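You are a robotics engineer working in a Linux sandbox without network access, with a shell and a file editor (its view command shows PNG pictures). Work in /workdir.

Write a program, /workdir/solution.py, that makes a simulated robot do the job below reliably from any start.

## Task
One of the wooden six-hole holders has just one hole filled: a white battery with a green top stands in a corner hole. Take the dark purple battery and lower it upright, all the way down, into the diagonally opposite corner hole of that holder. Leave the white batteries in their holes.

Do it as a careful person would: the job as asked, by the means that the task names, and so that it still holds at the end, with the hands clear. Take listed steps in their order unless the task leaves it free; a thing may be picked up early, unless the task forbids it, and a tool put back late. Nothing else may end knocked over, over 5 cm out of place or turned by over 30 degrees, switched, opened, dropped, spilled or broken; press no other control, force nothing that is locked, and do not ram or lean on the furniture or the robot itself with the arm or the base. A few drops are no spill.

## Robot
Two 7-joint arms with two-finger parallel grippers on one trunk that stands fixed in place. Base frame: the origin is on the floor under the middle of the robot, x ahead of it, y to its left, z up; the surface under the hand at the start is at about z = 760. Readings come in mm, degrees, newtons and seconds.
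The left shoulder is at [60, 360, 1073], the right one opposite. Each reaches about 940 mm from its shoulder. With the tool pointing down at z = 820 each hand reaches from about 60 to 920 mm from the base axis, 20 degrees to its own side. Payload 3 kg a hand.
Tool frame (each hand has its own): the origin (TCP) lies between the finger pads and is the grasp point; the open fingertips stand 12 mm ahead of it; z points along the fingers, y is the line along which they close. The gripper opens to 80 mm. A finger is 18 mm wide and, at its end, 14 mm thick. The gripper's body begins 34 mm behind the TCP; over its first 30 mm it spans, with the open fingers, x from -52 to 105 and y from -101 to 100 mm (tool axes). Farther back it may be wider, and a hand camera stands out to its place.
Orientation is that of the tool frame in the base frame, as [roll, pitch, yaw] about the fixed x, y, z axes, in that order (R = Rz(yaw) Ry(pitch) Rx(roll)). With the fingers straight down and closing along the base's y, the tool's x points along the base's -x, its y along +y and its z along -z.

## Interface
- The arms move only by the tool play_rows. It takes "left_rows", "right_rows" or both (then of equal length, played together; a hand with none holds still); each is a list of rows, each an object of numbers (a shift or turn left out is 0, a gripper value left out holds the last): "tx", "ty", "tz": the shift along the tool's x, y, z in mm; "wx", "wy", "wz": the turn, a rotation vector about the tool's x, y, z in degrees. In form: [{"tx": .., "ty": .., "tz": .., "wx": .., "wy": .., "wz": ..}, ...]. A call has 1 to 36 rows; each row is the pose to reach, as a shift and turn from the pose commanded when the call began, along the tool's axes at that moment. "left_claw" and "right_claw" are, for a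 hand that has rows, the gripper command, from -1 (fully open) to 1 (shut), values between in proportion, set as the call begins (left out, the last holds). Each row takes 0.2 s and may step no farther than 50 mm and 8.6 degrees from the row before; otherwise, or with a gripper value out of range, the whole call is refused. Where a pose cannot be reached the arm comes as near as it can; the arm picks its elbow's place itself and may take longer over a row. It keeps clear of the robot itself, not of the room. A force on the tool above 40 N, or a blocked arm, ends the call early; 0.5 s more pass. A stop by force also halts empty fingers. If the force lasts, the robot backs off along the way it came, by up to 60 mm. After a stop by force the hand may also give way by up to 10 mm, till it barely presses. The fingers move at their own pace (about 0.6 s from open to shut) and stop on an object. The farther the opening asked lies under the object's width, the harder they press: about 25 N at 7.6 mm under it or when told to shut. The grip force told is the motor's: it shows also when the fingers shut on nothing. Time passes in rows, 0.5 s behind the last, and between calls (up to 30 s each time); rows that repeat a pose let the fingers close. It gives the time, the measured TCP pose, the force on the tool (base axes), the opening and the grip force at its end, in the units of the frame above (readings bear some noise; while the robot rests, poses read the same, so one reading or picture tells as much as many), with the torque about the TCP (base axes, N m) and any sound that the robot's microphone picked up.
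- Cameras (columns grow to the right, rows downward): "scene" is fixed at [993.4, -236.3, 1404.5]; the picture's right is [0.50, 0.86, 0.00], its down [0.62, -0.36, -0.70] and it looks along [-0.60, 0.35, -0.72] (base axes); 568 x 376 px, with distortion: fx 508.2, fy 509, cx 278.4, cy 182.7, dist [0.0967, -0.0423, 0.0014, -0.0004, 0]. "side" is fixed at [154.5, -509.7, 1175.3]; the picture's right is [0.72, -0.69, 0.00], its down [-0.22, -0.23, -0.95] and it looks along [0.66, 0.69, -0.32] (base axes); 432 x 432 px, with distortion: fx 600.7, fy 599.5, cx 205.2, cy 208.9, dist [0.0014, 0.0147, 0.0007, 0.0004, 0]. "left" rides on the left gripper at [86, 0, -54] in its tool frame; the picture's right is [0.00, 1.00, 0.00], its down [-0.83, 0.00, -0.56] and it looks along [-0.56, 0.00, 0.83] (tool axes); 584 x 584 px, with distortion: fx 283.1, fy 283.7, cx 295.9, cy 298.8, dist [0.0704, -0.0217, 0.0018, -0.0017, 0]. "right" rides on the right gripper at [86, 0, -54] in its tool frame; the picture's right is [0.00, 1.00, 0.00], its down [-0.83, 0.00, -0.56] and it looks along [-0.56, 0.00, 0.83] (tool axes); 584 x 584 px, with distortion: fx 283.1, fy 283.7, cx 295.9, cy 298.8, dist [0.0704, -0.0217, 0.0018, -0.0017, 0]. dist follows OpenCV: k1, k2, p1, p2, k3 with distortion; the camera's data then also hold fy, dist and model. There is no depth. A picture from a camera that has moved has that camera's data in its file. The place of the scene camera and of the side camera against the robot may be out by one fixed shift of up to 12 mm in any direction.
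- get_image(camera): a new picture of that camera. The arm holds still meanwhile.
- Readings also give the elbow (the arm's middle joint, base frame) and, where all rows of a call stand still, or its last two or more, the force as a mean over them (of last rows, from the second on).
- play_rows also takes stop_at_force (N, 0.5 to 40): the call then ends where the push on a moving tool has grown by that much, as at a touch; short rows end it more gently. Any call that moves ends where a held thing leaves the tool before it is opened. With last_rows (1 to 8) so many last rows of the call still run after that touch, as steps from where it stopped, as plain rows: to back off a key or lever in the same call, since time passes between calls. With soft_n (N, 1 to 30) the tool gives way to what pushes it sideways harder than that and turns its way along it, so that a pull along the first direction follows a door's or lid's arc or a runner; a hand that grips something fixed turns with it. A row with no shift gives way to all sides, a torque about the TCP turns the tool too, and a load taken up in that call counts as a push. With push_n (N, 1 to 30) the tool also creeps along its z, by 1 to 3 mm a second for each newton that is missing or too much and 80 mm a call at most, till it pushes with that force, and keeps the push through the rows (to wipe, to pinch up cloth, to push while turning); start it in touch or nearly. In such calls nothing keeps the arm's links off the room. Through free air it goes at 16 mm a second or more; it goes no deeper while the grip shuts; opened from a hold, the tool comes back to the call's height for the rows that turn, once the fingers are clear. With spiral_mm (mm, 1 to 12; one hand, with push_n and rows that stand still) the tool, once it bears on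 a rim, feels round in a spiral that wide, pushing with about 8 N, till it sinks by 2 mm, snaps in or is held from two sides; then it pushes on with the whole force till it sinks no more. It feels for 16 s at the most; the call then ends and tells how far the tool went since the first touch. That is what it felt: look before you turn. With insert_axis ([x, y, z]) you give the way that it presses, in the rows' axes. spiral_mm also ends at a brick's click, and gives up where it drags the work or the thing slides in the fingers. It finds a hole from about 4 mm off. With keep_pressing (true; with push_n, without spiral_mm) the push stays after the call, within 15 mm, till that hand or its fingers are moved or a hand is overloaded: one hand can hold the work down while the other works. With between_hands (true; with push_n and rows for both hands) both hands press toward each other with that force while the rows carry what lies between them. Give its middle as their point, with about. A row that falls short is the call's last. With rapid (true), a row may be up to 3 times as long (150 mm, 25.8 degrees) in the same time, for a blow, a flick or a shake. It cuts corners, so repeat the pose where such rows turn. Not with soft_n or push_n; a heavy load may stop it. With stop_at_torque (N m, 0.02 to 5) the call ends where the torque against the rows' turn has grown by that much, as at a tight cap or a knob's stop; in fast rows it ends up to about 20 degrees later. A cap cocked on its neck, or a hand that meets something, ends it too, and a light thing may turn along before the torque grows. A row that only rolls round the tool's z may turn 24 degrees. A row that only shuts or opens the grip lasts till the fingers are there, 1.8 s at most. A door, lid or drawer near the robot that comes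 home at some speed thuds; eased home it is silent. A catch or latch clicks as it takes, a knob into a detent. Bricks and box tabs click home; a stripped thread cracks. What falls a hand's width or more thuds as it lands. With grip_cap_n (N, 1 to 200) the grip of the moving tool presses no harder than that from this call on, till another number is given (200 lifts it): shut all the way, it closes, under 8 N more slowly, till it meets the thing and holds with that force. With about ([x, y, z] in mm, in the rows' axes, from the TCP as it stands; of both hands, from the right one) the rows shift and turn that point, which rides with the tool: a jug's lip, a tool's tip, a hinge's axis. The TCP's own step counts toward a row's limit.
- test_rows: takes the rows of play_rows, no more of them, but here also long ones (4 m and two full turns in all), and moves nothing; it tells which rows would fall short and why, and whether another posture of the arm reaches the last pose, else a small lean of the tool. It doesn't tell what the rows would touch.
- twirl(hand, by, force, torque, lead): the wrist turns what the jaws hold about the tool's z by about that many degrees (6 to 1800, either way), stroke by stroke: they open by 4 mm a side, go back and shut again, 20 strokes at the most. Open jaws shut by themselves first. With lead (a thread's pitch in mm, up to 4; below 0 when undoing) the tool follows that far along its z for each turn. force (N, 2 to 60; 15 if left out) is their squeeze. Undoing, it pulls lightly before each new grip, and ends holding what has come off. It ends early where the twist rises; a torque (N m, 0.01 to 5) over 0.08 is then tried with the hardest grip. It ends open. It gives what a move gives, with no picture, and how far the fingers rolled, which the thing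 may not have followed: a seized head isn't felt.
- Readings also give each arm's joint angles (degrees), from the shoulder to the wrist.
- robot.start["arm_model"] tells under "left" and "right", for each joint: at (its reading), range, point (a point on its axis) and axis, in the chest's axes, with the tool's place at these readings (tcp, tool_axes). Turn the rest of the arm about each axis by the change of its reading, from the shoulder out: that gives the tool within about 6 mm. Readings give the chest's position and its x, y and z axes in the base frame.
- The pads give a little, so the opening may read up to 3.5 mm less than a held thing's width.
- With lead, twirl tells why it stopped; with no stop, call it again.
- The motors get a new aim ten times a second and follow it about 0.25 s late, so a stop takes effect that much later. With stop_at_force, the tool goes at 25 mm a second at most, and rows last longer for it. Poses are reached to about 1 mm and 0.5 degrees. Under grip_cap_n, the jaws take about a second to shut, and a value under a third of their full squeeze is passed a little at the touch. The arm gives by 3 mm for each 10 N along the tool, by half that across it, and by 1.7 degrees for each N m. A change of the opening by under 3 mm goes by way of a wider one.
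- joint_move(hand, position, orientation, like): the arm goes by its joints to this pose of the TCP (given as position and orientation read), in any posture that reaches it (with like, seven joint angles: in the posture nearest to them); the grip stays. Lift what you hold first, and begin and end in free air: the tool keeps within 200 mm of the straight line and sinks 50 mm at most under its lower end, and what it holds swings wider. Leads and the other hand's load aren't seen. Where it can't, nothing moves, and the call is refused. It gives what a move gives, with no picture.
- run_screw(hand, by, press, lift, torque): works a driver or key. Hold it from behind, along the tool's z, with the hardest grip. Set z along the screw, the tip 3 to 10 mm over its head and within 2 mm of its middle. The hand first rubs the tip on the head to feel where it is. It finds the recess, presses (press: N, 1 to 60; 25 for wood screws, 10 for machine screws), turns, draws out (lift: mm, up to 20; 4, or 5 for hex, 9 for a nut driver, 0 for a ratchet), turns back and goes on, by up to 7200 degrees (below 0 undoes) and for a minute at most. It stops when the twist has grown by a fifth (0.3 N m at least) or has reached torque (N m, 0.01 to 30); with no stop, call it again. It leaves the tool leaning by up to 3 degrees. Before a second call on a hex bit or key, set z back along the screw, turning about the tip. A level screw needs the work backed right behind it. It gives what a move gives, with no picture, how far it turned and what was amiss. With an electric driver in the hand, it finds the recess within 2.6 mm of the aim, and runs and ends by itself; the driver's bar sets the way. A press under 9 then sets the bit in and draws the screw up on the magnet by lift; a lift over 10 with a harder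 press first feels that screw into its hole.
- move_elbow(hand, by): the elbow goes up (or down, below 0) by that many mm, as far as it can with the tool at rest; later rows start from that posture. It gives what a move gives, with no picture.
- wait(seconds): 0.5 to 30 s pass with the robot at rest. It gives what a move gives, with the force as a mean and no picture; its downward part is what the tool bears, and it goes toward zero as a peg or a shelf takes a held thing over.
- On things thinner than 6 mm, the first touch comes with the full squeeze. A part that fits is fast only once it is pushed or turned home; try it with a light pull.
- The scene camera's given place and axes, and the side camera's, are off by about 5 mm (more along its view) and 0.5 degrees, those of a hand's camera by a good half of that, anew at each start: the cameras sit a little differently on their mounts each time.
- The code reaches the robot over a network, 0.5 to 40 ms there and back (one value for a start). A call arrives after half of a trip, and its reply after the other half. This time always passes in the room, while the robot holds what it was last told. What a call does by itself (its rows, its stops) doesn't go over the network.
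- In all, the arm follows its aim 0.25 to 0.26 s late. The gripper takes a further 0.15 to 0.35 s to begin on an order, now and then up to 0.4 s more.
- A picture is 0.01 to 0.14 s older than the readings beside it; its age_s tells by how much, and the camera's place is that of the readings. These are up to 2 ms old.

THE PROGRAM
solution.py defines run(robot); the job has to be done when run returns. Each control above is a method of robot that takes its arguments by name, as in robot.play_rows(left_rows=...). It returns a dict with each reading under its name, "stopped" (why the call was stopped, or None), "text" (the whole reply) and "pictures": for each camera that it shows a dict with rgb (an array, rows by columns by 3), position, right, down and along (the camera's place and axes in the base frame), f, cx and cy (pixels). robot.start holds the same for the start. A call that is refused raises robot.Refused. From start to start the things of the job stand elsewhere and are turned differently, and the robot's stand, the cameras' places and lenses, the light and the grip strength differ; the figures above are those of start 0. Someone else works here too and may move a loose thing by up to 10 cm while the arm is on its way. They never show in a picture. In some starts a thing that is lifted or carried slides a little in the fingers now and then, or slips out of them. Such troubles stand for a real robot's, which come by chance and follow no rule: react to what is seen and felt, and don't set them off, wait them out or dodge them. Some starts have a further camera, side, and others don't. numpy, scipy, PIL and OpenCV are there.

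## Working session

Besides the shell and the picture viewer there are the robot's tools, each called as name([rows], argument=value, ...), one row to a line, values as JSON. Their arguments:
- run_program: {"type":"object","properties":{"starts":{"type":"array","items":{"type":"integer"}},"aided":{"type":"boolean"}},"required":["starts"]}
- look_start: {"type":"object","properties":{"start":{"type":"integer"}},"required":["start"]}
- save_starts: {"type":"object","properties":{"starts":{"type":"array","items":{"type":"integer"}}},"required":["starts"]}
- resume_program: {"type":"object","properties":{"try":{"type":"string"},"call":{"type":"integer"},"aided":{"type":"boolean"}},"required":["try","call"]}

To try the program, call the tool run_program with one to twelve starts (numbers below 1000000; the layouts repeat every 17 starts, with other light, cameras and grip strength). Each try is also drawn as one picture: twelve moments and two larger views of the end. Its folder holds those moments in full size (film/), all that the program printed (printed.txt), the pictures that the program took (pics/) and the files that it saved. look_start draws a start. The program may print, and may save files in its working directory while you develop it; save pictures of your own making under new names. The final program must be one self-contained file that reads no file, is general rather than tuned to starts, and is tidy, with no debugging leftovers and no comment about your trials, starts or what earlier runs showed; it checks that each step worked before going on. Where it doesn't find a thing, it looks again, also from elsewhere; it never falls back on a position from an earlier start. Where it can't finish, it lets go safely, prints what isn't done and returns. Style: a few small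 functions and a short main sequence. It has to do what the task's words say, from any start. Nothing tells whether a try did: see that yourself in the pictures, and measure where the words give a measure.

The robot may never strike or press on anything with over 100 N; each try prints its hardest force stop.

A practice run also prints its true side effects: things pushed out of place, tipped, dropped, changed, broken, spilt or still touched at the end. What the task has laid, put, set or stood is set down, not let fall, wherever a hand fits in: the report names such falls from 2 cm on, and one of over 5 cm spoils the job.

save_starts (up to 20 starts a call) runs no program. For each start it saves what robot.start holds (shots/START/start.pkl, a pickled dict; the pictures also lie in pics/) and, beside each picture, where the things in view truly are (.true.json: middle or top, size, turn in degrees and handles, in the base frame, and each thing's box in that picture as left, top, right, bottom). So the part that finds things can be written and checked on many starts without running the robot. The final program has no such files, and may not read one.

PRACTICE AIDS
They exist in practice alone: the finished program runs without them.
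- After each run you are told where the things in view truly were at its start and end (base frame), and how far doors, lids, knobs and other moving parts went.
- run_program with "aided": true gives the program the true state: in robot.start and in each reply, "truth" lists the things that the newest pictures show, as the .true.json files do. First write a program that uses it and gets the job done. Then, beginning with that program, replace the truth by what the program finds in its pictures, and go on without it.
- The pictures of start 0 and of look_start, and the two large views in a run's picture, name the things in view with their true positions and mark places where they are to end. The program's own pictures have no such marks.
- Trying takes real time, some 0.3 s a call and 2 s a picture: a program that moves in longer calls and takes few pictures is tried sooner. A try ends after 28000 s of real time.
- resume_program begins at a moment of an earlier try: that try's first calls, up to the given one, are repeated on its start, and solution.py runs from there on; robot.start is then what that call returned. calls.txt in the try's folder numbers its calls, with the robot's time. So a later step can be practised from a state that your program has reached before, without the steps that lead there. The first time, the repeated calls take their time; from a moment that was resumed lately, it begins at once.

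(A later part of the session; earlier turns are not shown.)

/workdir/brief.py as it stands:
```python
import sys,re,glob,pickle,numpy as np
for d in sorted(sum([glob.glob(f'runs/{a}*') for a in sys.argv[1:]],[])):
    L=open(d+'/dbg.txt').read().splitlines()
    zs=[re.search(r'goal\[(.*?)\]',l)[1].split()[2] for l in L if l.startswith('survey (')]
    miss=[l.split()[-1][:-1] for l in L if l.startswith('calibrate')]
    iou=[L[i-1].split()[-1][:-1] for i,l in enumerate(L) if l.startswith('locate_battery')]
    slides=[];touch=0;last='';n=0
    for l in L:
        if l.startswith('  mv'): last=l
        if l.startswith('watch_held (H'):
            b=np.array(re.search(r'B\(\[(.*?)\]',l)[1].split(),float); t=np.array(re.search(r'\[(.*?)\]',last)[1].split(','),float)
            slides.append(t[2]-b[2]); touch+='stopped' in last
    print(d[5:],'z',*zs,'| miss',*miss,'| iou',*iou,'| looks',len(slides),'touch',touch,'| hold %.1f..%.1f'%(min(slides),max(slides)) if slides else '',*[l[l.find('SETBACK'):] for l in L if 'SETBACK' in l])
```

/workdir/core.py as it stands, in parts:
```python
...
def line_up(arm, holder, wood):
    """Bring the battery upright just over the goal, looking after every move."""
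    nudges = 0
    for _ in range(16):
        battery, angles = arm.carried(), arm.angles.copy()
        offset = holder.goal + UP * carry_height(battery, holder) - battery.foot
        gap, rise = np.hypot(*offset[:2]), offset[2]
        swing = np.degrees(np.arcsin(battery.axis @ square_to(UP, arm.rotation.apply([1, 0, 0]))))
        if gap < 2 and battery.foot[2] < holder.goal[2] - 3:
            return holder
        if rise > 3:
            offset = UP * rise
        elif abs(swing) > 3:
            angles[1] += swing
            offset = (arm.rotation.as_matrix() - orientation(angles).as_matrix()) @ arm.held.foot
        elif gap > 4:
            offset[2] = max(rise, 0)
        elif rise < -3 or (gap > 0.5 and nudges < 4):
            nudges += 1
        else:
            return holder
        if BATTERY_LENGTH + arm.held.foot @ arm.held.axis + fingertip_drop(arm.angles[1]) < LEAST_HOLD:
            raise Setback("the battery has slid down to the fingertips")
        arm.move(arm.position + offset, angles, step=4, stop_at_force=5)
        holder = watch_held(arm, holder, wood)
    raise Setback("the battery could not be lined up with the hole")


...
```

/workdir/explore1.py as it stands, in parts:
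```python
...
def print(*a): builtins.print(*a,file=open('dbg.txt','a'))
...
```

View /workdir/runs/014_start3102/film.png

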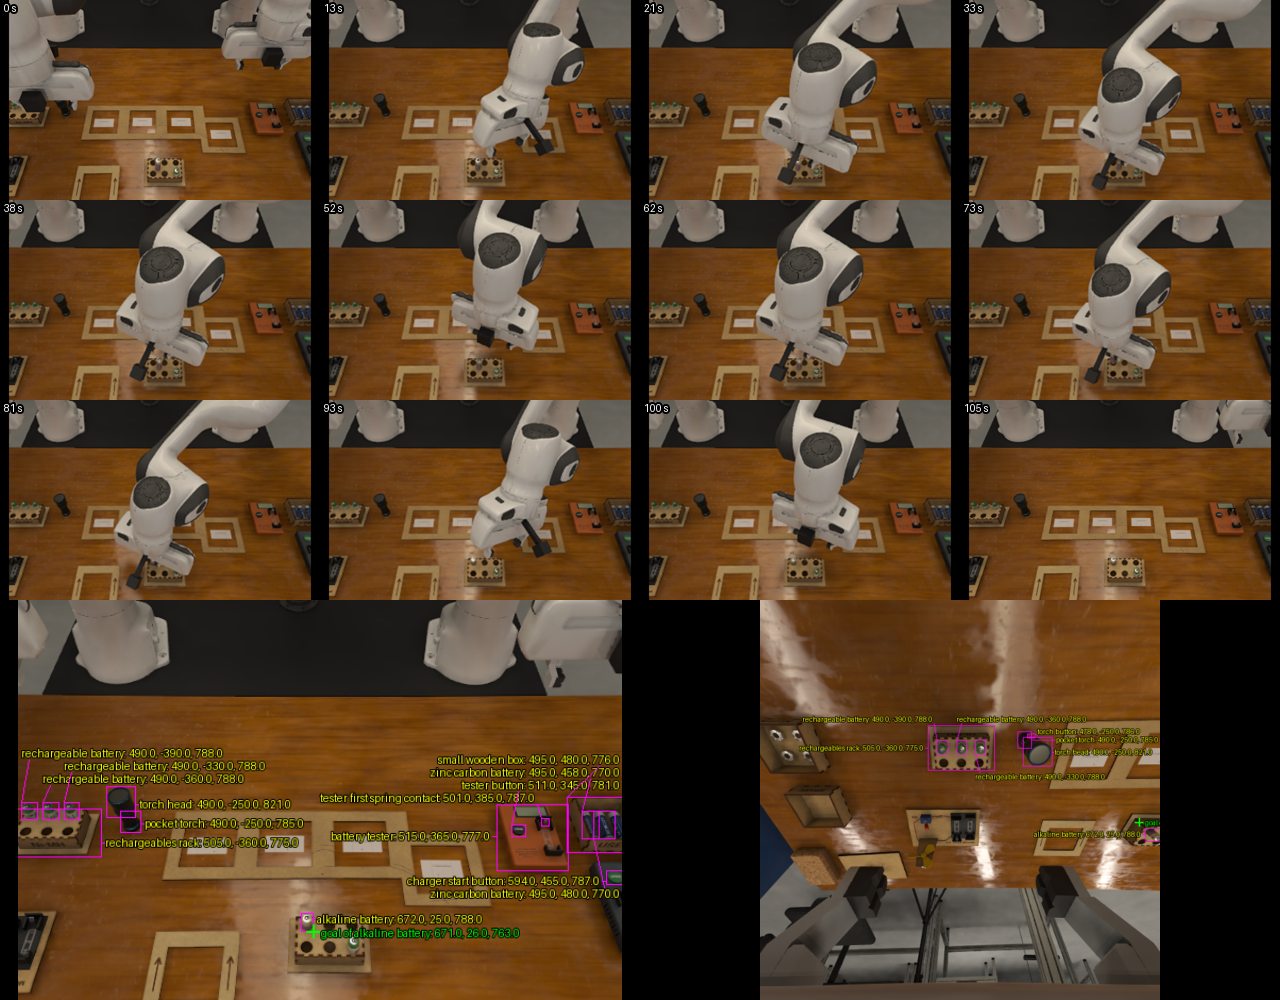

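```bash
cd /workdir && python - <<'E'
s=open('core.py').read()
s=s.replace("""        elif rise < -3 or (gap > 0.5 and nudges < 4):
            nudges += 1
""","""        elif rise < -3 or (gap > 0.5 and nudges < 4):
            offset[:2] /= 2  # the arm lands with some scatter, which a full correction would chase
            nudges += 1
""")
open('core.py','w').write(s)
open('scen2.py','w').write('''

# ==== staged: the fixed cameras and the start pictures show nothing
_sh=spot_holder; _calls=[0]
def spot_holder(pictures):
    _calls[0]+=1
    if _calls[0]==1: return None
    return _sh({k:v for k,v in pictures.items() if k in ('left','right')})
''')
E
cat core.py dbg.py scen2.py > solution.py && python -c "import solution"
```

```text
(no output)
```

run_program(starts=[3001,3203,3304,3405,3607,3809,3910,4011])

```text
start 3001: the program ran to its end; ended at 65 s after 41 calls; force stops 0; side effects: none; picture: runs/015_start3001/film.png
truly, at the start (base frame, mm): alkaline battery middle [728.0, 166.0, 816.0], turned -90.0 degrees; wooden battery holder front right hole top [712.0, 154.0, 763.0], turned -90.0 degrees; tester first spring contact middle [501.0, 335.0, 787.0], slid to -0.0 (shut 0.0, open 4.0); tester button middle [511.0, 295.0, 781.0], slid to -0.0 (shut 0.0, open 2.0); battery tester middle [515.0, 315.0, 777.0], turned -90.0 degrees; zinc carbon battery middle [495.0, 408.0, 770.0], turned 90.0 degrees; charger start button middle [594.0, 405.0, 787.0], slid to -0.0 (shut 0.0, open 2.0); small wooden box middle [495.0, 430.0, 776.0], turned -90.0 degrees; zinc carbon battery middle [495.0, 430.0, 770.0], turned -90.0 degrees; charger fourth spring contact middle [628.0, 405.0, 793.0], slid to -0.0 (shut 0.0, open 4.0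); zinc carbon battery middle [495.0, 452.0, 770.0], turned -90.0 degrees; torch head middle [490.0, -300.0, 821.0], turned -90.0 degrees; charger third spring contact middle [628.0, 435.0, 793.0], slid to -0.0 (shut 0.0, open 4.0); recycling tub lid middle [510.0, 560.0, 841.0], turned -90.0 degrees; fourth label left end middle [527.0, -156.0, 760.0], turned to -0.0 degrees (shut -150.0, open 150.0); paper label middle [527.0, -178.0, 760.0], turned -90.0 degrees
truly, at the end (base frame, mm): alkaline battery middle [712.0, 153.0, 788.0], turned -90.0 degrees; wooden battery holder front right hole top [711.0, 154.0, 763.0], turned -90.0 degrees; torch head middle [490.0, -300.0, 821.0], turned -90.0 degrees; rechargeable battery middle [490.0, -380.0, 788.0], turned 10.0 degrees; tester first spring contact middle [501.0, 335.0, 787.0], slid to -0.0 (shut 0.0, open 4.0); rechargeable battery middle [490.0, -410.0, 788.0], turned 80.0 degrees; torch button middle [478.0, -300.0, 786.0], slid to -0.0 (shut 0.0, open 2.0); rechargeable battery middle [490.0, -440.0, 788.0], turned 150.0 degrees; pocket torch middle [490.0, -300.0, 785.0], turned -90.0 degrees; tester button middle [511.0, 295.0, 781.0], slid to -0.0 (shut 0.0, open 2.0); rechargeables rack middle [505.0, -410.0, 775.0], turned -90.0 degrees; battery tester middle [515.0, 315.0, 777.0], turned -90.0 degrees; small wooden box middle [495.0, 430.0, 776.0], turned -90.0 degrees; recycling tub lid middle [510.0, 560.0, 841.0], turned -90.0 degrees; zinc carbon battery middle [495.0, 430.0, 770.0], turned -90.0 degrees; charger start button middle [594.0, 405.0, 787.0], slid to -0.0 (shut 0.0, open 2.0)
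truly, parts that move: tester first spring contact slides from 0 (shut) to 4 (open) mm: -0 at the start, -0 to -0 on the way, -0 at the end; tester button slides from 0 (shut) to 2 (open) mm: -0 at the start, -0 to -0 on the way, -0 at the end; charger start button slides from 0 (shut) to 2 (open) mm: -0 at the start, -0 to -0 on the way, -0 at the end; charger fourth spring contact slides from 0 (shut) to 4 (open) mm: -0 at the start, -0 to -0 on the way, -0 at the end; charger third spring contact slides from 0 (shut) to 4 (open) mm: -0 at the start, -0 to -0 on the way, -0 at the end; fourth label left end turns from -150 (shut) to 150 (open) degrees: -0 at the start, -0 to -0 on the way, -0 at the end; fourth label right end turns from -150 (shut) to 150 (open) degrees: -0 at the start, -0 to -0 on the way, -0 at the end; third label right end turns from -150 (shut) to 150 (open) degrees: -0 at the start, -0 to -0 on the way, -0 at the end
Done: the purple battery is seated in the corner opposite the green-topped one.

start 3203: the program ran to its end; ended at 78 s after 51 calls; force stops 0; side effects: none; picture: runs/015_start3203/film.png
truly, at the start (base frame, mm): alkaline battery middle [834.0, -63.0, 816.0], turned -90.0 degrees; wooden battery holder front right hole top [818.0, -75.0, 763.0], turned -90.0 degrees; tester button middle [561.0, 245.0, 781.0], slid to -0.0 (shut 0.0, open 2.0); first label left end middle [617.0, 148.0, 760.0], turned to -0.0 degrees (shut -150.0, open 150.0); paper label middle [617.0, 126.0, 760.0], turned -90.0 degrees; torch head middle [540.0, -350.0, 821.0], turned -90.0 degrees; tester first spring contact middle [551.0, 285.0, 787.0], slid to -0.0 (shut 0.0, open 4.0); first label right end middle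 [617.0, 103.0, 760.0], turned to -0.0 degrees (shut -150.0, open 150.0); battery tester middle [565.0, 265.0, 777.0], turned -90.0 degrees; charger fourth spring contact middle [678.0, 355.0, 793.0], slid to -0.0 (shut 0.0, open 4.0); charger start button middle [644.0, 355.0, 787.0], slid to -0.0 (shut 0.0, open 2.0); charger third spring contact middle [678.0, 385.0, 793.0], slid to -0.0 (shut 0.0, open 4.0); fourth label right end middle [577.0, -251.0, 760.0], turned to -0.0 degrees (shut -150.0, open 150.0); paper label middle [577.0, -228.0, 760.0], turned -90.0 degrees; torch button middle [528.0, -350.0, 786.0], slid to -0.0 (shut 0.0, open 2.0); fourth label left end middle [577.0, -206.0, 760.0], turned to -0.0 degrees (shut -150.0, open 150.0)
truly, at the end (base frame, mm): alkaline battery middle [817.0, -75.0, 788.0], turned -90.0 degrees; wooden battery holder front right hole top [818.0, -75.0, 763.0], turned -90.0 degrees; torch head middle [540.0, -350.0, 821.0], turned -90.0 degrees; recycling tub lid middle [560.0, 510.0, 841.0], turned -90.0 degrees; torch button middle [528.0, -350.0, 786.0], slid to -0.0 (shut 0.0, open 2.0); pocket torch middle [540.0, -350.0, 785.0], turned -90.0 degrees; rechargeable battery middle [540.0, -430.0, 788.0], turned 10.0 degrees; tester first spring contact middle [551.0, 285.0, 787.0], slid to -0.0 (shut 0.0, open 4.0); small wooden box middle [545.0, 380.0, 776.0], turned -90.0 degrees; zinc carbon battery middle [545.0, 380.0, 770.0], turned -90.0 degrees; rechargeable battery middle [540.0, -460.0, 788.0], turned 80.0 degrees; zinc carbon battery middle [545.0, 402.0, 770.0], turned -90.0 degrees; rechargeable battery middle [540.0, -490.0, 788.0], turned 150.0 degrees; tester button middle [561.0, 245.0, 781.0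], slid to -0.0 (shut 0.0, open 2.0); battery tester middle [565.0, 265.0, 777.0], turned -90.0 degrees; rechargeables rack middle [555.0, -460.0, 775.0], turned -90.0 degrees
truly, parts that move: tester button slides from 0 (shut) to 2 (open) mm: -0 at the start, -0 to -0 on the way, -0 at the end; first label left end turns from -150 (shut) to 150 (open) degrees: -0 at the start, -0 to -0 on the way, -0 at the end; tester first spring contact slides from 0 (shut) to 4 (open) mm: -0 at the start, -0 to -0 on the way, -0 at the end; first label right end turns from -150 (shut) to 150 (open) degrees: -0 at the start, -0 to -0 on the way, -0 at the end; charger fourth spring contact slides from 0 (shut) to 4 (open) mm: -0 at the start, -0 to -0 on the way, -0 at the end; charger start button slides from 0 (shut) to 2 (open) mm: -0 at the start, -0 to -0 on the way, -0 at the end; charger third spring contact slides from 0 (shut) to 4 (open) mm: -0 at the start, -0 to -0 on the way, -0 at the end; fourth label right end turns from -150 (shut) to 150 (open) degrees: -0 at the start, -0 to -0 on the way, -0 at the end
Done: the purple battery is seated in the corner opposite the green-topped one.

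start 3304: the program ran to its end; ended at 78 s after 51 calls; force stops 0; side effects: none; picture: runs/015_start3304/film.png
truly, at the start (base frame, mm): alkaline battery middle [821.0, -63.0, 816.0], turned -90.0 degrees; wooden battery holder front right hole top [805.0, -75.0, 763.0], turned -90.0 degrees; torch head middle [490.0, -350.0, 821.0], turned -90.0 degrees; torch button middle [478.0, -350.0, 786.0], slid to -0.0 (shut 0.0, open 2.0); pocket torch middle [490.0, -350.0, 785.0], turned -90.0 degrees; fourth label right end middle [527.0, -251.0, 760.0], turned to -0.0 degrees (shut -150.0, open 150.0); paper label middle [527.0, -228.0, 760.0], turned -90.0 degrees; fourth label left end middle [527.0, -206.0, 760.0], turned to -0.0 degrees (shut -150.0, open 150.0); charger fourth spring contact middle [628.0, 355.0, 793.0], slid to -0.0 (shut 0.0, open 4.0); charger start button middle [594.0, 355.0, 787.0], slid to -0.0 (shut 0.0, open 2.0); charger third spring contact middle [628.0, 385.0, 793.0], slid to -0.0 (shut 0.0, open 4.0); tester first spring contact middle [501.0, 285.0, 787.0], slid to -0.0 (shut 0.0, open 4.0); tester button middle [511.0, 245.0, 781.0], slid to -0.0 (shut 0.0, open 2.0); third label right end middle [524.0, -133.0, 760.0], turned to -0.0 degrees (shut -150.0, open 150.0); battery tester middle [515.0, 265.0, 777.0], turned -90.0 degrees; charger second spring contact middle [628.0, 415.0, 793.0], slid to -0.0 (shut 0.0, open 4.0)
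truly, at the end (base frame, mm): alkaline battery middle [806.0, -75.0, 788.0], turned -90.0 degrees; wooden battery holder front right hole top [805.0, -75.0, 763.0], turned -90.0 degrees; torch head middle [490.0, -350.0, 821.0], turned -90.0 degrees; recycling tub lid middle [510.0, 510.0, 841.0], turned -90.0 degrees; torch button middle [478.0, -350.0, 786.0], slid to -0.0 (shut 0.0, open 2.0); pocket torch middle [490.0, -350.0, 785.0], turned -90.0 degrees; rechargeable battery middle [490.0, -430.0, 788.0], turned 10.0 degrees; small wooden box middle [495.0, 380.0, 776.0], turned -90.0 degrees; zinc carbon battery middle [495.0, 380.0, 770.0], turned -90.0 degrees; rechargeable battery middle [490.0, -460.0, 788.0], turned 80.0 degrees; zinc carbon battery middle [495.0, 402.0, 770.0], turned -90.0 degrees; charger start button middle [594.0, 355.0, 787.0], slid to -0.0 (shut 0.0, open 2.0); tester button middle [511.0, 245.0, 781.0], slid to -0.0 (shut 0.0, open 2.0); rechargeable battery middle [490.0, -490.0, 788.0], turned 150.0 degrees; battery tester middle [515.0, 265.0, 777.0], turned -90.0 degrees; charger fourth spring contact middle [628.0, 355.0, 793.0], slid to -0.0 (shut 0.0, open 4.0)
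truly, parts that move: torch button slides from 0 (shut) to 2 (open) mm: -0 at the start, -0 to -0 on the way, -0 at the end; fourth label right end turns from -150 (shut) to 150 (open) degrees: -0 at the start, -0 to -0 on the way, -0 at the end; fourth label left end turns from -150 (shut) to 150 (open) degrees: -0 at the start, -0 to -0 on the way, -0 at the end; charger fourth spring contact slides from 0 (shut) to 4 (open) mm: -0 at the start, -0 to -0 on the way, -0 at the end; charger start button slides from 0 (shut) to 2 (open) mm: -0 at the start, -0 to -0 on the way, -0 at the end; charger third spring contact slides from 0 (shut) to 4 (open) mm: -0 at the start, -0 to -0 on the way, -0 at the end; tester first spring contact slides from 0 (shut) to 4 (open) mm: -0 at the start, -0 to -0 on the way, -0 at the end; tester button slides from 0 (shut) to 2 (open) mm: -0 at the start, -0 to -0 on the way, -0 at the end
Done: the purple battery is seated in the corner opposite the green-topped one.

start 3405: the program ran to its end; ended at 71 s after 53 calls; force stops 0; side effects: none; picture: runs/015_start3405/film.png
truly, at the start (base frame, mm): alkaline battery middle [728.0, 206.0, 816.0], turned -90.0 degrees; wooden battery holder front right hole top [712.0, 194.0, 763.0], turned -90.0 degrees; tester first spring contact middle [501.0, 385.0, 787.0], slid to -0.0 (shut 0.0, open 4.0); tester button middle [511.0, 345.0, 781.0], slid to -0.0 (shut 0.0, open 2.0); battery tester middle [515.0, 365.0, 777.0], turned -90.0 degrees; square wooden frame middle [724.0, -123.0, 761.0], turned -90.0 degrees; zinc carbon battery middle [495.0, 458.0, 770.0], turned 90.0 degrees; small wooden box middle [495.0, 480.0, 776.0], turned -90.0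 degrees; charger start button middle [594.0, 455.0, 787.0], slid to -0.0 (shut 0.0, open 2.0); zinc carbon battery middle [495.0, 480.0, 770.0], turned -90.0 degrees; zinc carbon battery middle [495.0, 502.0, 770.0], turned -90.0 degrees; charger fourth spring contact middle [628.0, 455.0, 793.0], slid to -0.0 (shut 0.0, open 4.0); torch head middle [490.0, -250.0, 821.0], turned -90.0 degrees; first label left end middle [567.0, 248.0, 760.0], turned to -0.0 degrees (shut -150.0, open 150.0); fourth label left end middle [527.0, -106.0, 760.0], turned to -0.0 degrees (shut -150.0, open 150.0); paper label middle [527.0, -128.0, 760.0], turned -90.0 degrees
truly, at the end (base frame, mm): alkaline battery middle [711.0, 195.0, 788.0], turned -90.0 degrees; wooden battery holder front right hole top [711.0, 194.0, 763.0], turned -90.0 degrees; torch head middle [490.0, -250.0, 821.0], turned -90.0 degrees; rechargeable battery middle [490.0, -360.0, 788.0], turned 80.0 degrees; tester first spring contact middle [501.0, 385.0, 787.0], slid to -0.0 (shut 0.0, open 4.0); rechargeable battery middle [490.0, -330.0, 788.0], turned 10.0 degrees; rechargeable battery middle [490.0, -390.0, 788.0], turned 150.0 degrees; tester button middle [511.0, 345.0, 781.0], slid to -0.0 (shut 0.0, open 2.0); rechargeables rack middle [505.0, -360.0, 775.0], turned -90.0 degrees; battery tester middle [515.0, 365.0, 777.0], turned -90.0 degrees; torch button middle [478.0, -250.0, 786.0], slid to -0.0 (shut 0.0, open 2.0); pocket torch middle [490.0, -250.0, 785.0], turned -90.0 degrees; charger start button middle [594.0, 455.0, 787.0], slid to -0.0 (shut 0.0, open 2.0); small wooden box middle [495.0, 480.0, 776.0], turned -90.0 degrees; zinc carbon battery middle [495.0, 480.0, 770.0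], turned -90.0 degrees; charger fourth spring contact middle [628.0, 455.0, 793.0], slid to -0.0 (shut 0.0, open 4.0)
truly, parts that move: tester first spring contact slides from 0 (shut) to 4 (open) mm: -0 at the start, -0 to -0 on the way, -0 at the end; tester button slides from 0 (shut) to 2 (open) mm: -0 at the start, -0 to -0 on the way, -0 at the end; charger start button slides from 0 (shut) to 2 (open) mm: -0 at the start, -0 to -0 on the way, -0 at the end; charger fourth spring contact slides from 0 (shut) to 4 (open) mm: -0 at the start, -0 to -0 on the way, -0 at the end; first label left end turns from -150 (shut) to 150 (open) degrees: -0 at the start, -0 to -0 on the way, -0 at the end; fourth label left end turns from -150 (shut) to 150 (open) degrees: -0 at the start, -0 to -0 on the way, -0 at the end; charger third spring contact slides from 0 (shut) to 4 (open) mm: -0 at the start, -0 to -0 on the way, -0 at the end; second label left end turns from -150 (shut) to 150 (open) degrees: -0 at the start, -0 to -0 on the way, -0 at the end
Done: the purple battery is seated in the corner opposite the green-topped one.

start 3607: the program ran to its end; ended at 92 s after 70 calls; force stops 0; side effects: none; picture: runs/015_start3607/film.png
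truly, at the start (base frame, mm): alkaline battery middle [728.0, -58.0, 816.0], turned -90.0 degrees; wooden battery holder front right hole top [712.0, -70.0, 763.0], turned -90.0 degrees; torch head middle [490.0, -300.0, 821.0], turned -90.0 degrees; torch button middle [478.0, -300.0, 786.0], slid to -0.0 (shut 0.0, open 2.0); rechargeable battery middle [490.0, -380.0, 788.0], turned 10.0 degrees; pocket torch middle [490.0, -300.0, 785.0], turned -90.0 degrees; rechargeable battery middle [490.0, -410.0, 788.0], turned 80.0 degrees; rechargeables rack middle [505.0, -410.0, 775.0], turned -90.0 degrees; rechargeable battery middle [490.0, -440.0, 788.0], turned 150.0 degrees; motor rig first spring contact middle [654.0, -392.0, 775.0], slid to -0.0 (shut 0.0, open 4.0); fourth label right end middle [527.0, -201.0, 760.0], turned to -0.0 degrees (shut -150.0, open 150.0); first label left end middle [567.0, 198.0, 760.0], turned to -0.0 degrees (shut -150.0, open 150.0); paper label middle [567.0, 176.0, 760.0], turned -90.0 degrees; first label right end middle [567.0, 154.0, 760.0], turned to -0.0 degrees (shut -150.0, open 150.0); paper label middle [527.0, -178.0, 760.0], turned -90.0 degrees; motor switch middle [655.0, -483.0, 795.0], turned to -0.0 degrees (shut 0.0, open 34.0)
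truly, at the end (base frame, mm): alkaline battery middle [713.0, -69.0, 788.0], turned -90.0 degrees; wooden battery holder front right hole top [713.0, -69.0, 763.0], turned -90.0 degrees; torch head middle [490.0, -300.0, 821.0], turned -90.0 degrees; rechargeable battery middle [490.0, -380.0, 788.0], turned 10.0 degrees; tester first spring contact middle [501.0, 335.0, 787.0], slid to -0.0 (shut 0.0, open 4.0); rechargeable battery middle [490.0, -410.0, 788.0], turned 80.0 degrees; torch button middle [478.0, -300.0, 786.0], slid to -0.0 (shut 0.0, open 2.0); rechargeable battery middle [490.0, -440.0, 788.0], turned 150.0 degrees; pocket torch middle [490.0, -300.0, 785.0], turned -90.0 degrees; tester button middle [511.0, 295.0, 781.0], slid to -0.0 (shut 0.0, open 2.0); battery tester middle [515.0, 315.0, 777.0], turned -90.0 degrees; rechargeables rack middle [505.0, -410.0, 775.0], turned -90.0 degrees; small wooden box middle [495.0, 430.0, 776.0], turned -90.0 degrees; recycling tub lid middle [510.0, 560.0, 841.0], turned -90.0 degrees; zinc carbon battery middle [495.0, 430.0, 770.0], turned -90.0 degrees; charger start button middle [594.0, 405.0, 787.0], slid to -0.0 (shut 0.0, open 2.0)
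truly, parts that move: torch button slides from 0 (shut) to 2 (open) mm: -0 at the start, -0 to -0 on the way, -0 at the end; motor rig first spring contact slides from 0 (shut) to 4 (open) mm: -0 at the start, -0 to -0 on the way, -0 at the end; fourth label right end turns from -150 (shut) to 150 (open) degrees: -0 at the start, -0 to -0 on the way, -0 at the end; first label left end turns from -150 (shut) to 150 (open) degrees: -0 at the start, -0 to -0 on the way, -0 at the end; first label right end turns from -150 (shut) to 150 (open) degrees: -0 at the start, -0 to -0 on the way, -0 at the end; motor switch turns from 0 (shut) to 34 (open) degrees: -0 at the start, -0 to -0 on the way, -0 at the end; tester button slides from 0 (shut) to 2 (open) mm: -0 at the start, -0 to -0 on the way, -0 at the end; charger start button slides from 0 (shut) to 2 (open) mm: -0 at the start, -0 to -0 on the way, -0 at the end
Done: the purple battery is seated in the corner opposite the green-topped one.

start 3809: the program ran to its end; ended at 71 s after 45 calls; force stops 0; side effects: none; picture: runs/015_start3809/film.png
truly, at the start (base frame, mm): alkaline battery middle [840.0, -13.0, 816.0], turned -90.0 degrees; wooden battery holder front right hole top [824.0, -25.0, 763.0], turned -90.0 degrees; torch head middle [490.0, -300.0, 821.0], turned -90.0 degrees; torch button middle [478.0, -300.0, 786.0], slid to -0.0 (shut 0.0, open 2.0); pocket torch middle [490.0, -300.0, 785.0], turned -90.0 degrees; tester button middle [511.0, 295.0, 781.0], slid to -0.0 (shut 0.0, open 2.0); fourth label right end middle [527.0, -201.0, 760.0], turned to -0.0 degrees (shut -150.0, open 150.0); paper label middle [527.0, -178.0, 760.0], turned -90.0 degrees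; fourth label left end middle [527.0, -156.0, 760.0], turned to -0.0 degrees (shut -150.0, open 150.0); tester first spring contact middle [501.0, 335.0, 787.0], slid to -0.0 (shut 0.0, open 4.0); first label left end middle [567.0, 198.0, 760.0], turned to -0.0 degrees (shut -150.0, open 150.0); battery tester middle [515.0, 315.0, 777.0], turned -90.0 degrees; paper label middle [567.0, 176.0, 760.0], turned -90.0 degrees; first label right end middle [567.0, 154.0, 760.0], turned to -0.0 degrees (shut -150.0, open 150.0); charger fourth spring contact middle [628.0, 405.0, 793.0], slid to -0.0 (shut 0.0, open 4.0); charger start button middle [594.0, 405.0, 787.0], slid to -0.0 (shut 0.0, open 2.0)
truly, at the end (base frame, mm): alkaline battery middle [824.0, -25.0, 788.0], turned -90.0 degrees; wooden battery holder front right hole top [823.0, -25.0, 763.0], turned -91.0 degrees; torch head middle [490.0, -300.0, 821.0], turned -90.0 degrees; rechargeable battery middle [490.0, -380.0, 788.0], turned 10.0 degrees; rechargeable battery middle [490.0, -410.0, 788.0], turned 80.0 degrees; tester first spring contact middle [501.0, 335.0, 787.0], slid to -0.0 (shut 0.0, open 4.0); torch button middle [478.0, -300.0, 786.0], slid to -0.0 (shut 0.0, open 2.0); rechargeable battery middle [490.0, -440.0, 788.0], turned 150.0 degrees; pocket torch middle [490.0, -300.0, 785.0], turned -90.0 degrees; tester button middle [511.0, 295.0, 781.0], slid to -0.0 (shut 0.0, open 2.0); rechargeables rack middle [505.0, -410.0, 775.0], turned -90.0 degrees; battery tester middle [515.0, 315.0, 777.0], turned -90.0 degrees; small wooden box middle [495.0, 430.0, 776.0], turned -90.0 degrees; charger start button middle [594.0, 405.0, 787.0], slid to -0.0 (shut 0.0, open 2.0); recycling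 tub lid middle [510.0, 560.0, 841.0], turned -90.0 degrees; zinc carbon battery middle [495.0, 430.0, 770.0], turned -90.0 degrees
truly, parts that move: torch button slides from 0 (shut) to 2 (open) mm: -0 at the start, -0 to -0 on the way, -0 at the end; tester button slides from 0 (shut) to 2 (open) mm: -0 at the start, -0 to -0 on the way, -0 at the end; fourth label right end turns from -150 (shut) to 150 (open) degrees: -0 at the start, -0 to -0 on the way, -0 at the end; fourth label left end turns from -150 (shut) to 150 (open) degrees: -0 at the start, -0 to -0 on the way, -0 at the end; tester first spring contact slides from 0 (shut) to 4 (open) mm: -0 at the start, -0 to -0 on the way, -0 at the end; first label left end turns from -150 (shut) to 150 (open) degrees: -0 at the start, -0 to -0 on the way, -0 at the end; first label right end turns from -150 (shut) to 150 (open) degrees: -0 at the start, -0 to -0 on the way, -0 at the end; charger fourth spring contact slides from 0 (shut) to 4 (open) mm: -0 at the start, -0 to -0 on the way, -0 at the end
Done: the purple battery is seated in the corner opposite the green-topped one.

start 3910: the program ran to its end; ended at 67 s after 41 calls; force stops 0; side effects: none; picture: runs/015_start3910/film.png
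truly, at the start (base frame, mm): alkaline battery middle [696.0, -13.0, 816.0], turned -90.0 degrees; wooden battery holder front right hole top [680.0, -25.0, 763.0], turned -90.0 degrees; torch head middle [490.0, -300.0, 821.0], turned -90.0 degrees; torch button middle [478.0, -300.0, 786.0], slid to -0.0 (shut 0.0, open 2.0); pocket torch middle [490.0, -300.0, 785.0], turned -90.0 degrees; rechargeable battery middle [490.0, -380.0, 788.0], turned 10.0 degrees; rechargeable battery middle [490.0, -410.0, 788.0], turned 80.0 degrees; fourth label right end middle [527.0, -201.0, 760.0], turned to -0.0 degrees (shut -150.0, open 150.0); rechargeables rack middle [505.0, -410.0, 775.0], turned -90.0 degrees; rechargeable battery middle [490.0, -440.0, 788.0], turned 150.0 degrees; paper label middle [527.0, -178.0, 760.0], turned -90.0 degrees; charger fourth spring contact middle [628.0, 405.0, 793.0], slid to -0.0 (shut 0.0, open 4.0); tester button middle [511.0, 295.0, 781.0], slid to -0.0 (shut 0.0, open 2.0); tester first spring contact middle [501.0, 335.0, 787.0], slid to -0.0 (shut 0.0, open 4.0); charger start button middle [594.0, 405.0, 787.0], slid to -0.0 (shut 0.0, open 2.0); fourth label left end middle [527.0, -156.0, 760.0], turned to -0.0 degrees (shut -150.0, open 150.0)
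truly, at the end (base frame, mm): alkaline battery middle [680.0, -24.0, 788.0], turned -90.0 degrees; wooden battery holder front right hole top [679.0, -24.0, 763.0], turned -91.0 degrees; torch head middle [490.0, -300.0, 821.0], turned -90.0 degrees; tester first spring contact middle [501.0, 335.0, 787.0], slid to -0.0 (shut 0.0, open 4.0); rechargeable battery middle [490.0, -380.0, 788.0], turned 10.0 degrees; rechargeable battery middle [490.0, -410.0, 788.0], turned 80.0 degrees; torch button middle [478.0, -300.0, 786.0], slid to -0.0 (shut 0.0, open 2.0); rechargeable battery middle [490.0, -440.0, 788.0], turned 150.0 degrees; tester button middle [511.0, 295.0, 781.0], slid to -0.0 (shut 0.0, open 2.0); pocket torch middle [490.0, -300.0, 785.0], turned -90.0 degrees; battery tester middle [515.0, 315.0, 777.0], turned -90.0 degrees; rechargeables rack middle [505.0, -410.0, 775.0], turned -90.0 degrees; small wooden box middle [495.0, 430.0, 776.0], turned -90.0 degrees; zinc carbon battery middle [495.0, 430.0, 770.0], turned -90.0 degrees; recycling tub lid middle [510.0, 560.0, 841.0], turned -90.0 degrees; charger start button middle [594.0, 405.0, 787.0], slid to -0.0 (shut 0.0, open 2.0)
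truly, parts that move: torch button slides from 0 (shut) to 2 (open) mm: -0 at the start, -0 to -0 on the way, -0 at the end; fourth label right end turns from -150 (shut) to 150 (open) degrees: -0 at the start, -0 to -0 on the way, -0 at the end; charger fourth spring contact slides from 0 (shut) to 4 (open) mm: -0 at the start, -0 to -0 on the way, -0 at the end; tester button slides from 0 (shut) to 2 (open) mm: -0 at the start, -0 to -0 on the way, -0 at the end; tester first spring contact slides from 0 (shut) to 4 (open) mm: -0 at the start, -0 to -0 on the way, -0 at the end; charger start button slides from 0 (shut) to 2 (open) mm: -0 at the start, -0 to -0 on the way, -0 at the end; fourth label left end turns from -150 (shut) to 150 (open) degrees: -0 at the start, -0 to -0 on the way, -0 at the end; first label right end turns from -150 (shut) to 150 (open) degrees: -0 at the start, -0 to -0 on the way, -0 at the end
Done: the purple battery is seated in the corner opposite the green-topped one.

start 4011: the program ran to its end; ended at 64 s after 41 calls; force stops 0; side effects: none; picture: runs/015_start4011/film.png
truly, at the start (base frame, mm): alkaline battery middle [723.0, 115.0, 816.0], turned -37.0 degrees; wooden battery holder front right hole top [712.0, 124.0, 763.0], turned -90.0 degrees; tester first spring contact middle [501.0, 335.0, 787.0], slid to -0.0 (shut 0.0, open 4.0); tester button middle [511.0, 295.0, 781.0], slid to -0.0 (shut 0.0, open 2.0); charger start button middle [594.0, 405.0, 787.0], slid to -0.0 (shut 0.0, open 2.0); charger fourth spring contact middle [628.0, 405.0, 793.0], slid to -0.0 (shut 0.0, open 4.0); battery tester middle [515.0, 315.0, 777.0], turned -90.0 degrees; torch head middle [490.0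, -300.0, 821.0], turned -90.0 degrees; charger third spring contact middle [628.0, 435.0, 793.0], slid to -0.0 (shut 0.0, open 4.0); square wooden frame middle [724.0, -173.0, 761.0], turned -90.0 degrees; zinc carbon battery middle [495.0, 408.0, 770.0], turned 90.0 degrees; charger second spring contact middle [628.0, 465.0, 793.0], slid to -0.0 (shut 0.0, open 4.0); small wooden box middle [495.0, 430.0, 776.0], turned -90.0 degrees; zinc carbon battery middle [495.0, 430.0, 770.0], turned -90.0 degrees; recycling tub lid middle [510.0, 560.0, 841.0], turned -90.0 degrees; zinc carbon battery middle [495.0, 452.0, 770.0], turned -90.0 degrees
truly, at the end (base frame, mm): alkaline battery middle [711.0, 124.0, 788.0], turned -37.0 degrees; wooden battery holder front right hole top [712.0, 124.0, 763.0], turned -90.0 degrees; torch head middle [490.0, -300.0, 821.0], turned -90.0 degrees; rechargeable battery middle [490.0, -380.0, 788.0], turned 10.0 degrees; rechargeable battery middle [490.0, -410.0, 788.0], turned 80.0 degrees; torch button middle [478.0, -300.0, 786.0], slid to -0.0 (shut 0.0, open 2.0); rechargeable battery middle [490.0, -440.0, 788.0], turned 150.0 degrees; pocket torch middle [490.0, -300.0, 785.0], turned -90.0 degrees; tester button middle [511.0, 295.0, 781.0], slid to -0.0 (shut 0.0, open 2.0); rechargeables rack middle [505.0, -410.0, 775.0], turned -90.0 degrees; zinc carbon battery middle [495.0, 408.0, 770.0], turned 90.0 degrees; battery tester middle [515.0, 315.0, 777.0], turned -90.0 degrees; recycling tub lid middle [510.0, 560.0, 841.0], turned -90.0 degrees; small wooden box middle [495.0, 430.0, 776.0], turned -90.0 degrees; zinc carbon battery middle [495.0, 430.0, 770.0], turned -90.0 degrees; charger start button middle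 [594.0, 405.0, 787.0], slid to -0.0 (shut 0.0, open 2.0)
truly, parts that move: tester first spring contact slides from 0 (shut) to 4 (open) mm: -0 at the start, -0 to -0 on the way, -0 at the end; tester button slides from 0 (shut) to 2 (open) mm: -0 at the start, -0 to -0 on the way, -0 at the end; charger start button slides from 0 (shut) to 2 (open) mm: -0 at the start, -0 to -0 on the way, -0 at the end; charger fourth spring contact slides from 0 (shut) to 4 (open) mm: -0 at the start, -0 to -0 on the way, -0 at the end; charger third spring contact slides from 0 (shut) to 4 (open) mm: -0 at the start, -0 to -0 on the way, -0 at the end; charger second spring contact slides from 0 (shut) to 4 (open) mm: -0 at the start, -0 to -0 on the way, -0 at the end; first label right end turns from -150 (shut) to 150 (open) degrees: -0 at the start, -0 to -0 on the way, -0 at the end; first label left end turns from -150 (shut) to 150 (open) degrees: -0 at the start, -0 to -0 on the way, -0 at the end
Done: the purple battery is seated in the corner opposite the green-topped one.
```

```bash
cd /workdir && python brief.py 015; grep -c "spot_holder None" runs/015*/dbg.txt; grep -v "^best_batt" runs/015_start3607/dbg.txt | sed -n 1,200p | grep -E "watch_held|  mv" | cut -c1-190 | tail -52
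```

```text
015_start3001 z 789.56 790.78 | miss 0.47 0.33 | iou 0.68 0.57 | looks 2 touch 0 | hold 40.9..40.9
015_start3203 z 788.63 789.51 | miss 0.16 0.43 | iou 0.71 0.64 | looks 6 touch 0 | hold 42.8..43.4
015_start3304 z 789.16 789.69 | miss 0.23 0.28 | iou 0.72 0.61 | looks 6 touch 0 | hold 43.5..43.9
015_start3405 z 790.66 789.73 | miss 0.32 0.29 | iou 0.63 0.59 | looks 8 touch 1 | hold 40.6..41.8
015_start3607 z 789.98 789.28 | miss 0.19 0.21 | iou 0.71 0.60 | looks 16 touch 3 | hold 41.2..42.7
015_start3809 z 789.19 788.92 | miss 0.18 0.18 | iou 0.69 0.60 | looks 4 touch 0 | hold 42.4..43.0
015_start3910 z 789.27 789.73 | miss 0.20 0.17 | iou 0.74 0.62 | looks 2 touch 0 | hold 41.8..42.1
015_start4011 z 790.68 789.77 | miss 0.24 0.22 | iou 0.73 0.58 | looks 2 touch 0 | hold 41.4..41.4
runs/015_start3001/dbg.txt:1
runs/015_start3203/dbg.txt:2
runs/015_start3304/dbg.txt:2
runs/015_start3405/dbg.txt:1
runs/015_start3607/dbg.txt:1
runs/015_start3809/dbg.txt:1
runs/015_start3910/dbg.txt:1
runs/015_start4011/dbg.txt:1
  mv r 16.9 [683.9, -99.3, 887.4] [-158.2, 12.2, -92.0] F [-0.4, 0.1, 0.4] w 80.1 0.1  
  mv r 19.7 [718.9, -83.3, 887.6] [-158.2, -12.2, -36.6] F [-0.1, -0.1, 0.4] w 80.1 0.0  
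  mv r 22.8 [748.5, -29.8, 888.1] [-179.9, -10.0, 25.6] F [-0.1, 0.3, -0.1] w 80.1 0.1  
  mv r 26.6 [748.4, -29.8, 887.9] [-179.9, -10.0, 25.6] F [-0.3, 0.0, 0.2] w 28.5 0.0  
  mv r 27.8 [727.6, -58.3, 888.4] [-179.9, -0.1, 24.3] F [-0.2, 0.4, 0.4] w 28.5 0.0  
  mv r 28.9 [728.3, -58.2, 862.1] [-179.9, -0.1, 24.3] F [-0.2, 0.5, 0.7] w 28.5 0.0  
  mv r 31.2 [728.9, -56.5, 831.6] [-179.9, -0.1, 24.3] F [0.2, -1.6, -0.2] w 28.5 0.1 4 
  mv r 33.4 [728.9, -56.5, 831.6] [-179.9, -0.1, 24.3] F [-0.3, -0.5, 0.3] w 13.4 29.9  
  mv r 34.5 [728.3, -57.6, 837.6] [-179.9, -0.1, 24.3] F [0.3, 0.3, -1.0] w 13.4 29.7 5 
watch_held (H(goal[712.62 -69.5  789.98] yaw90.4) B([727.95 -57.69 796.33] ax[-0.01 -0.01  1.  ] lean0.7))
  mv r 36.6 [712.1, -68.9, 837.4] [-179.9, -0.1, 24.3] F [-0.4, 0.6, -0.1] w 13.4 30.0 5 
watch_held (H(goal[712.48 -69.67 789.98] yaw90.3) B([711.7  -69.04 796.19] ax[-0.01 -0.    1.  ] lean0.8))
  mv r 37.9 [712.7, -69.8, 837.5] [-179.9, -0.1, 24.3] F [0.3, -0.3, -0.5] w 13.4 30.0 5 
watch_held (H(goal[712.58 -69.71 789.98] yaw90.3) B([712.29 -69.86 795.78] ax[-0.01 -0.01  1.  ] lean0.9))
  mv r 40.4 [713.6, -68.3, 831.5] [-179.9, -0.1, 24.3] F [-0.4, -0.2, 0.3] w 13.4 30.2 4 stopped in row 8 (right hand): the force on the tool changed by as much as 
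watch_held (H(goal[712.86 -69.48 789.98] yaw90.4) B([713.97 -68.25 789.46] ax[-0.03 -0.01  1.  ] lean2.0))
  mv r 41.9 [712.8, -69.1, 837.0] [-179.9, -0.1, 24.3] F [0.0, -0.4, -0.8] w 13.4 30.2 5 
watch_held (H(goal[712.63 -69.57 789.98] yaw90.4) B([712.51 -69.09 795.22] ax[-0.02 -0.01  1.  ] lean1.3))
  mv r 43.2 [713.3, -69.1, 838.0] [-179.9, -0.1, 24.3] F [-0.1, -0.2, 0.4] w 13.4 29.9 5 
watch_held (H(goal[712.42 -69.6  789.98] yaw90.3) B([712.58 -69.   796.59] ax[-0.01 -0.01  1.  ] lean1.0))
  mv r 44.5 [713.3, -69.1, 838.0] [-179.9, -0.1, 24.3] F [0.2, 0.7, -0.5] w 13.4 29.7 5 
watch_held (H(goal[712.4  -69.51 789.98] yaw90.3) B([712.54 -68.91 796.52] ax[-0.01 -0.01  1.  ] lean1.0))
  mv r 45.8 [712.9, -69.0, 836.7] [-179.9, -0.1, 24.3] F [-0.1, 0.3, -0.6] w 13.4 29.6 5 
watch_held (H(goal[712.65 -69.56 789.98] yaw90.3) B([712.41 -69.06 794.86] ax[-0.02 -0.01  1.  ] lean1.2))
  mv r 47.0 [713.7, -69.8, 837.8] [180.0, -0.1, 24.3] F [-0.4, -0.2, 0.4] w 13.4 30.3 5 
watch_held (H(goal[712.33 -69.72 789.98] yaw90.3) B([713.02 -69.93 796.26] ax[-0.02 -0.01  1.  ] lean1.1))
  mv r 49.7 [713.9, -70.8, 831.5] [-179.9, -0.1, 24.3] F [-0.1, -0.3, 0.2] w 13.4 30.4 4 stopped in row 9 (right hand): the force on the tool changed by as much as 
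watch_held (H(goal[712.68 -69.51 789.98] yaw90.4) B([713.83 -70.41 789.36] ax[-0.03 -0.02  1.  ] lean2.2))
  mv r 51.2 [713.8, -70.9, 837.9] [179.9, 0.4, 24.3] F [0.7, -0.1, 0.6] w 13.4 30.7 5 
watch_held (H(goal[712.62 -69.53 789.98] yaw90.3) B([712.95 -71.17 795.82] ax[-0.01 -0.01  1.  ] lean0.9))
  mv r 52.5 [713.1, -70.2, 838.0] [179.9, 0.4, 24.3] F [0.5, 0.4, -0.5] w 13.4 29.8 5 
watch_held (H(goal[712.82 -69.33 789.98] yaw90.4) B([712.21 -70.29 795.34] ax[-0.01 -0.01  1.  ] lean1.0))
  mv r 53.9 [713.1, -68.6, 838.8] [179.9, 0.4, 24.4] F [-0.7, 0.3, 0.3] w 13.4 30.2 5 
watch_held (H(goal[712.43 -69.75 789.98] yaw90.4) B([712.24 -69.26 796.84] ax[-0.01 -0.01  1.  ] lean0.9))
  mv r 55.2 [714.0, -69.5, 837.7] [179.9, 0.4, 24.3] F [0.8, -0.1, 0.6] w 13.4 30.2 5 
watch_held (H(goal[712.61 -69.61 789.98] yaw90.3) B([712.98 -69.92 795.57] ax[-0.01 -0.01  1.  ] lean0.9))
  mv r 57.7 [714.1, -69.9, 831.1] [179.9, 0.4, 24.4] F [-0.1, -0.5, 1.4] w 13.4 29.8 4 stopped in row 8 (right hand): the force on the tool changed by as much as 
watch_held (H(goal[712.72 -69.54 789.98] yaw90.4) B([713.53 -69.61 788.69] ax[-0.03 -0.02  1.  ] lean1.9))
  mv r 59.3 [713.6, -69.0, 838.8] [-179.9, -0.1, 24.4] F [0.5, -0.6, 0.3] w 13.4 29.5 5 
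watch_held (H(goal[712.64 -69.54 789.98] yaw90.4) B([712.85 -69.26 796.51] ax[-0.02 -0.01  1.  ] lean1.5))
  mv r 60.7 [713.6, -69.0, 838.6] [180.0, -0.1, 24.3] F [-0.6, 0.2, -0.8] w 13.4 30.3  
  mv r 67.4 [714.6, -68.5, 804.1] [180.0, -0.1, 24.3] F [-1.1, -1.2, 3.1] w 13.4 30.6 4 
  mv r 69.6 [714.3, -68.5, 802.7] [180.0, -0.1, 24.4] F [-0.8, -0.5, 1.0] w 27.5 0.1  
  mv r 72.1 [713.4, -68.3, 889.8] [180.0, -0.1, 24.3] F [-1.3, -0.4, 0.1] w 27.5 0.1  
  mv r 74.5 [713.4, -68.3, 889.8] [180.0, -0.1, 24.3] F [-0.8, 0.8, -0.4] w 79.9 0.0  
  mv l 75.4 [480.3, 360.7, 1049.4] [-180.0, 0.0, -180.0] F [0.2, 0.5, -0.4] w 80.0 0.2  
  mv r 76.6 [745.7, -29.0, 891.6] [179.9, -10.1, 25.6] F [0.7, 0.4, 0.2] w 79.9 0.0  
  mv r 79.8 [716.3, -82.8, 890.3] [-157.8, -12.2, -36.5] F [0.1, -1.1, -0.7] w 79.9 0.1  
  mv r 82.6 [684.3, -98.1, 890.9] [-157.9, 12.3, -92.0] F [-0.1, 0.4, -0.6] w 79.9 0.0  
  mv r 86.2 [691.7, -55.5, 890.6] [-179.9, 0.2, -154.2] F [0.1, -0.4, -0.9] w 79.9 0.0  
  mv r 88.4 [691.8, -54.7, 901.1] [-179.9, 0.2, -154.2] F [0.6, -0.5, 0.1] w 79.9 0.1  
  mv r 92.0 [477.4, -359.2, 1050.0] [-179.8, 0.4, -179.7] F [-1.4, -0.3, -0.1] w 79.9 0.2  
```

```bash
cd /workdir && cp core_v3.py core.py && cp core.py solution.py && python - <<'E'
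import ast,re
s=open('solution.py').read(); t=ast.parse(s)
names=[n.name for n in ast.walk(t) if isinstance(n,(ast.FunctionDef,ast.ClassDef))]+[x.id for n in t.body if isinstance(n,ast.Assign) for x in n.targets]
print('unused:',[n for n in names if len(re.findall(r'\b'+n+r'\b',s))<2])
print('lines',s.count('\n'),'longest',max(map(len,s.splitlines())), 'open(' in s)
E
```

```text
unused: ['run']
lines 725 longest 124 False
```

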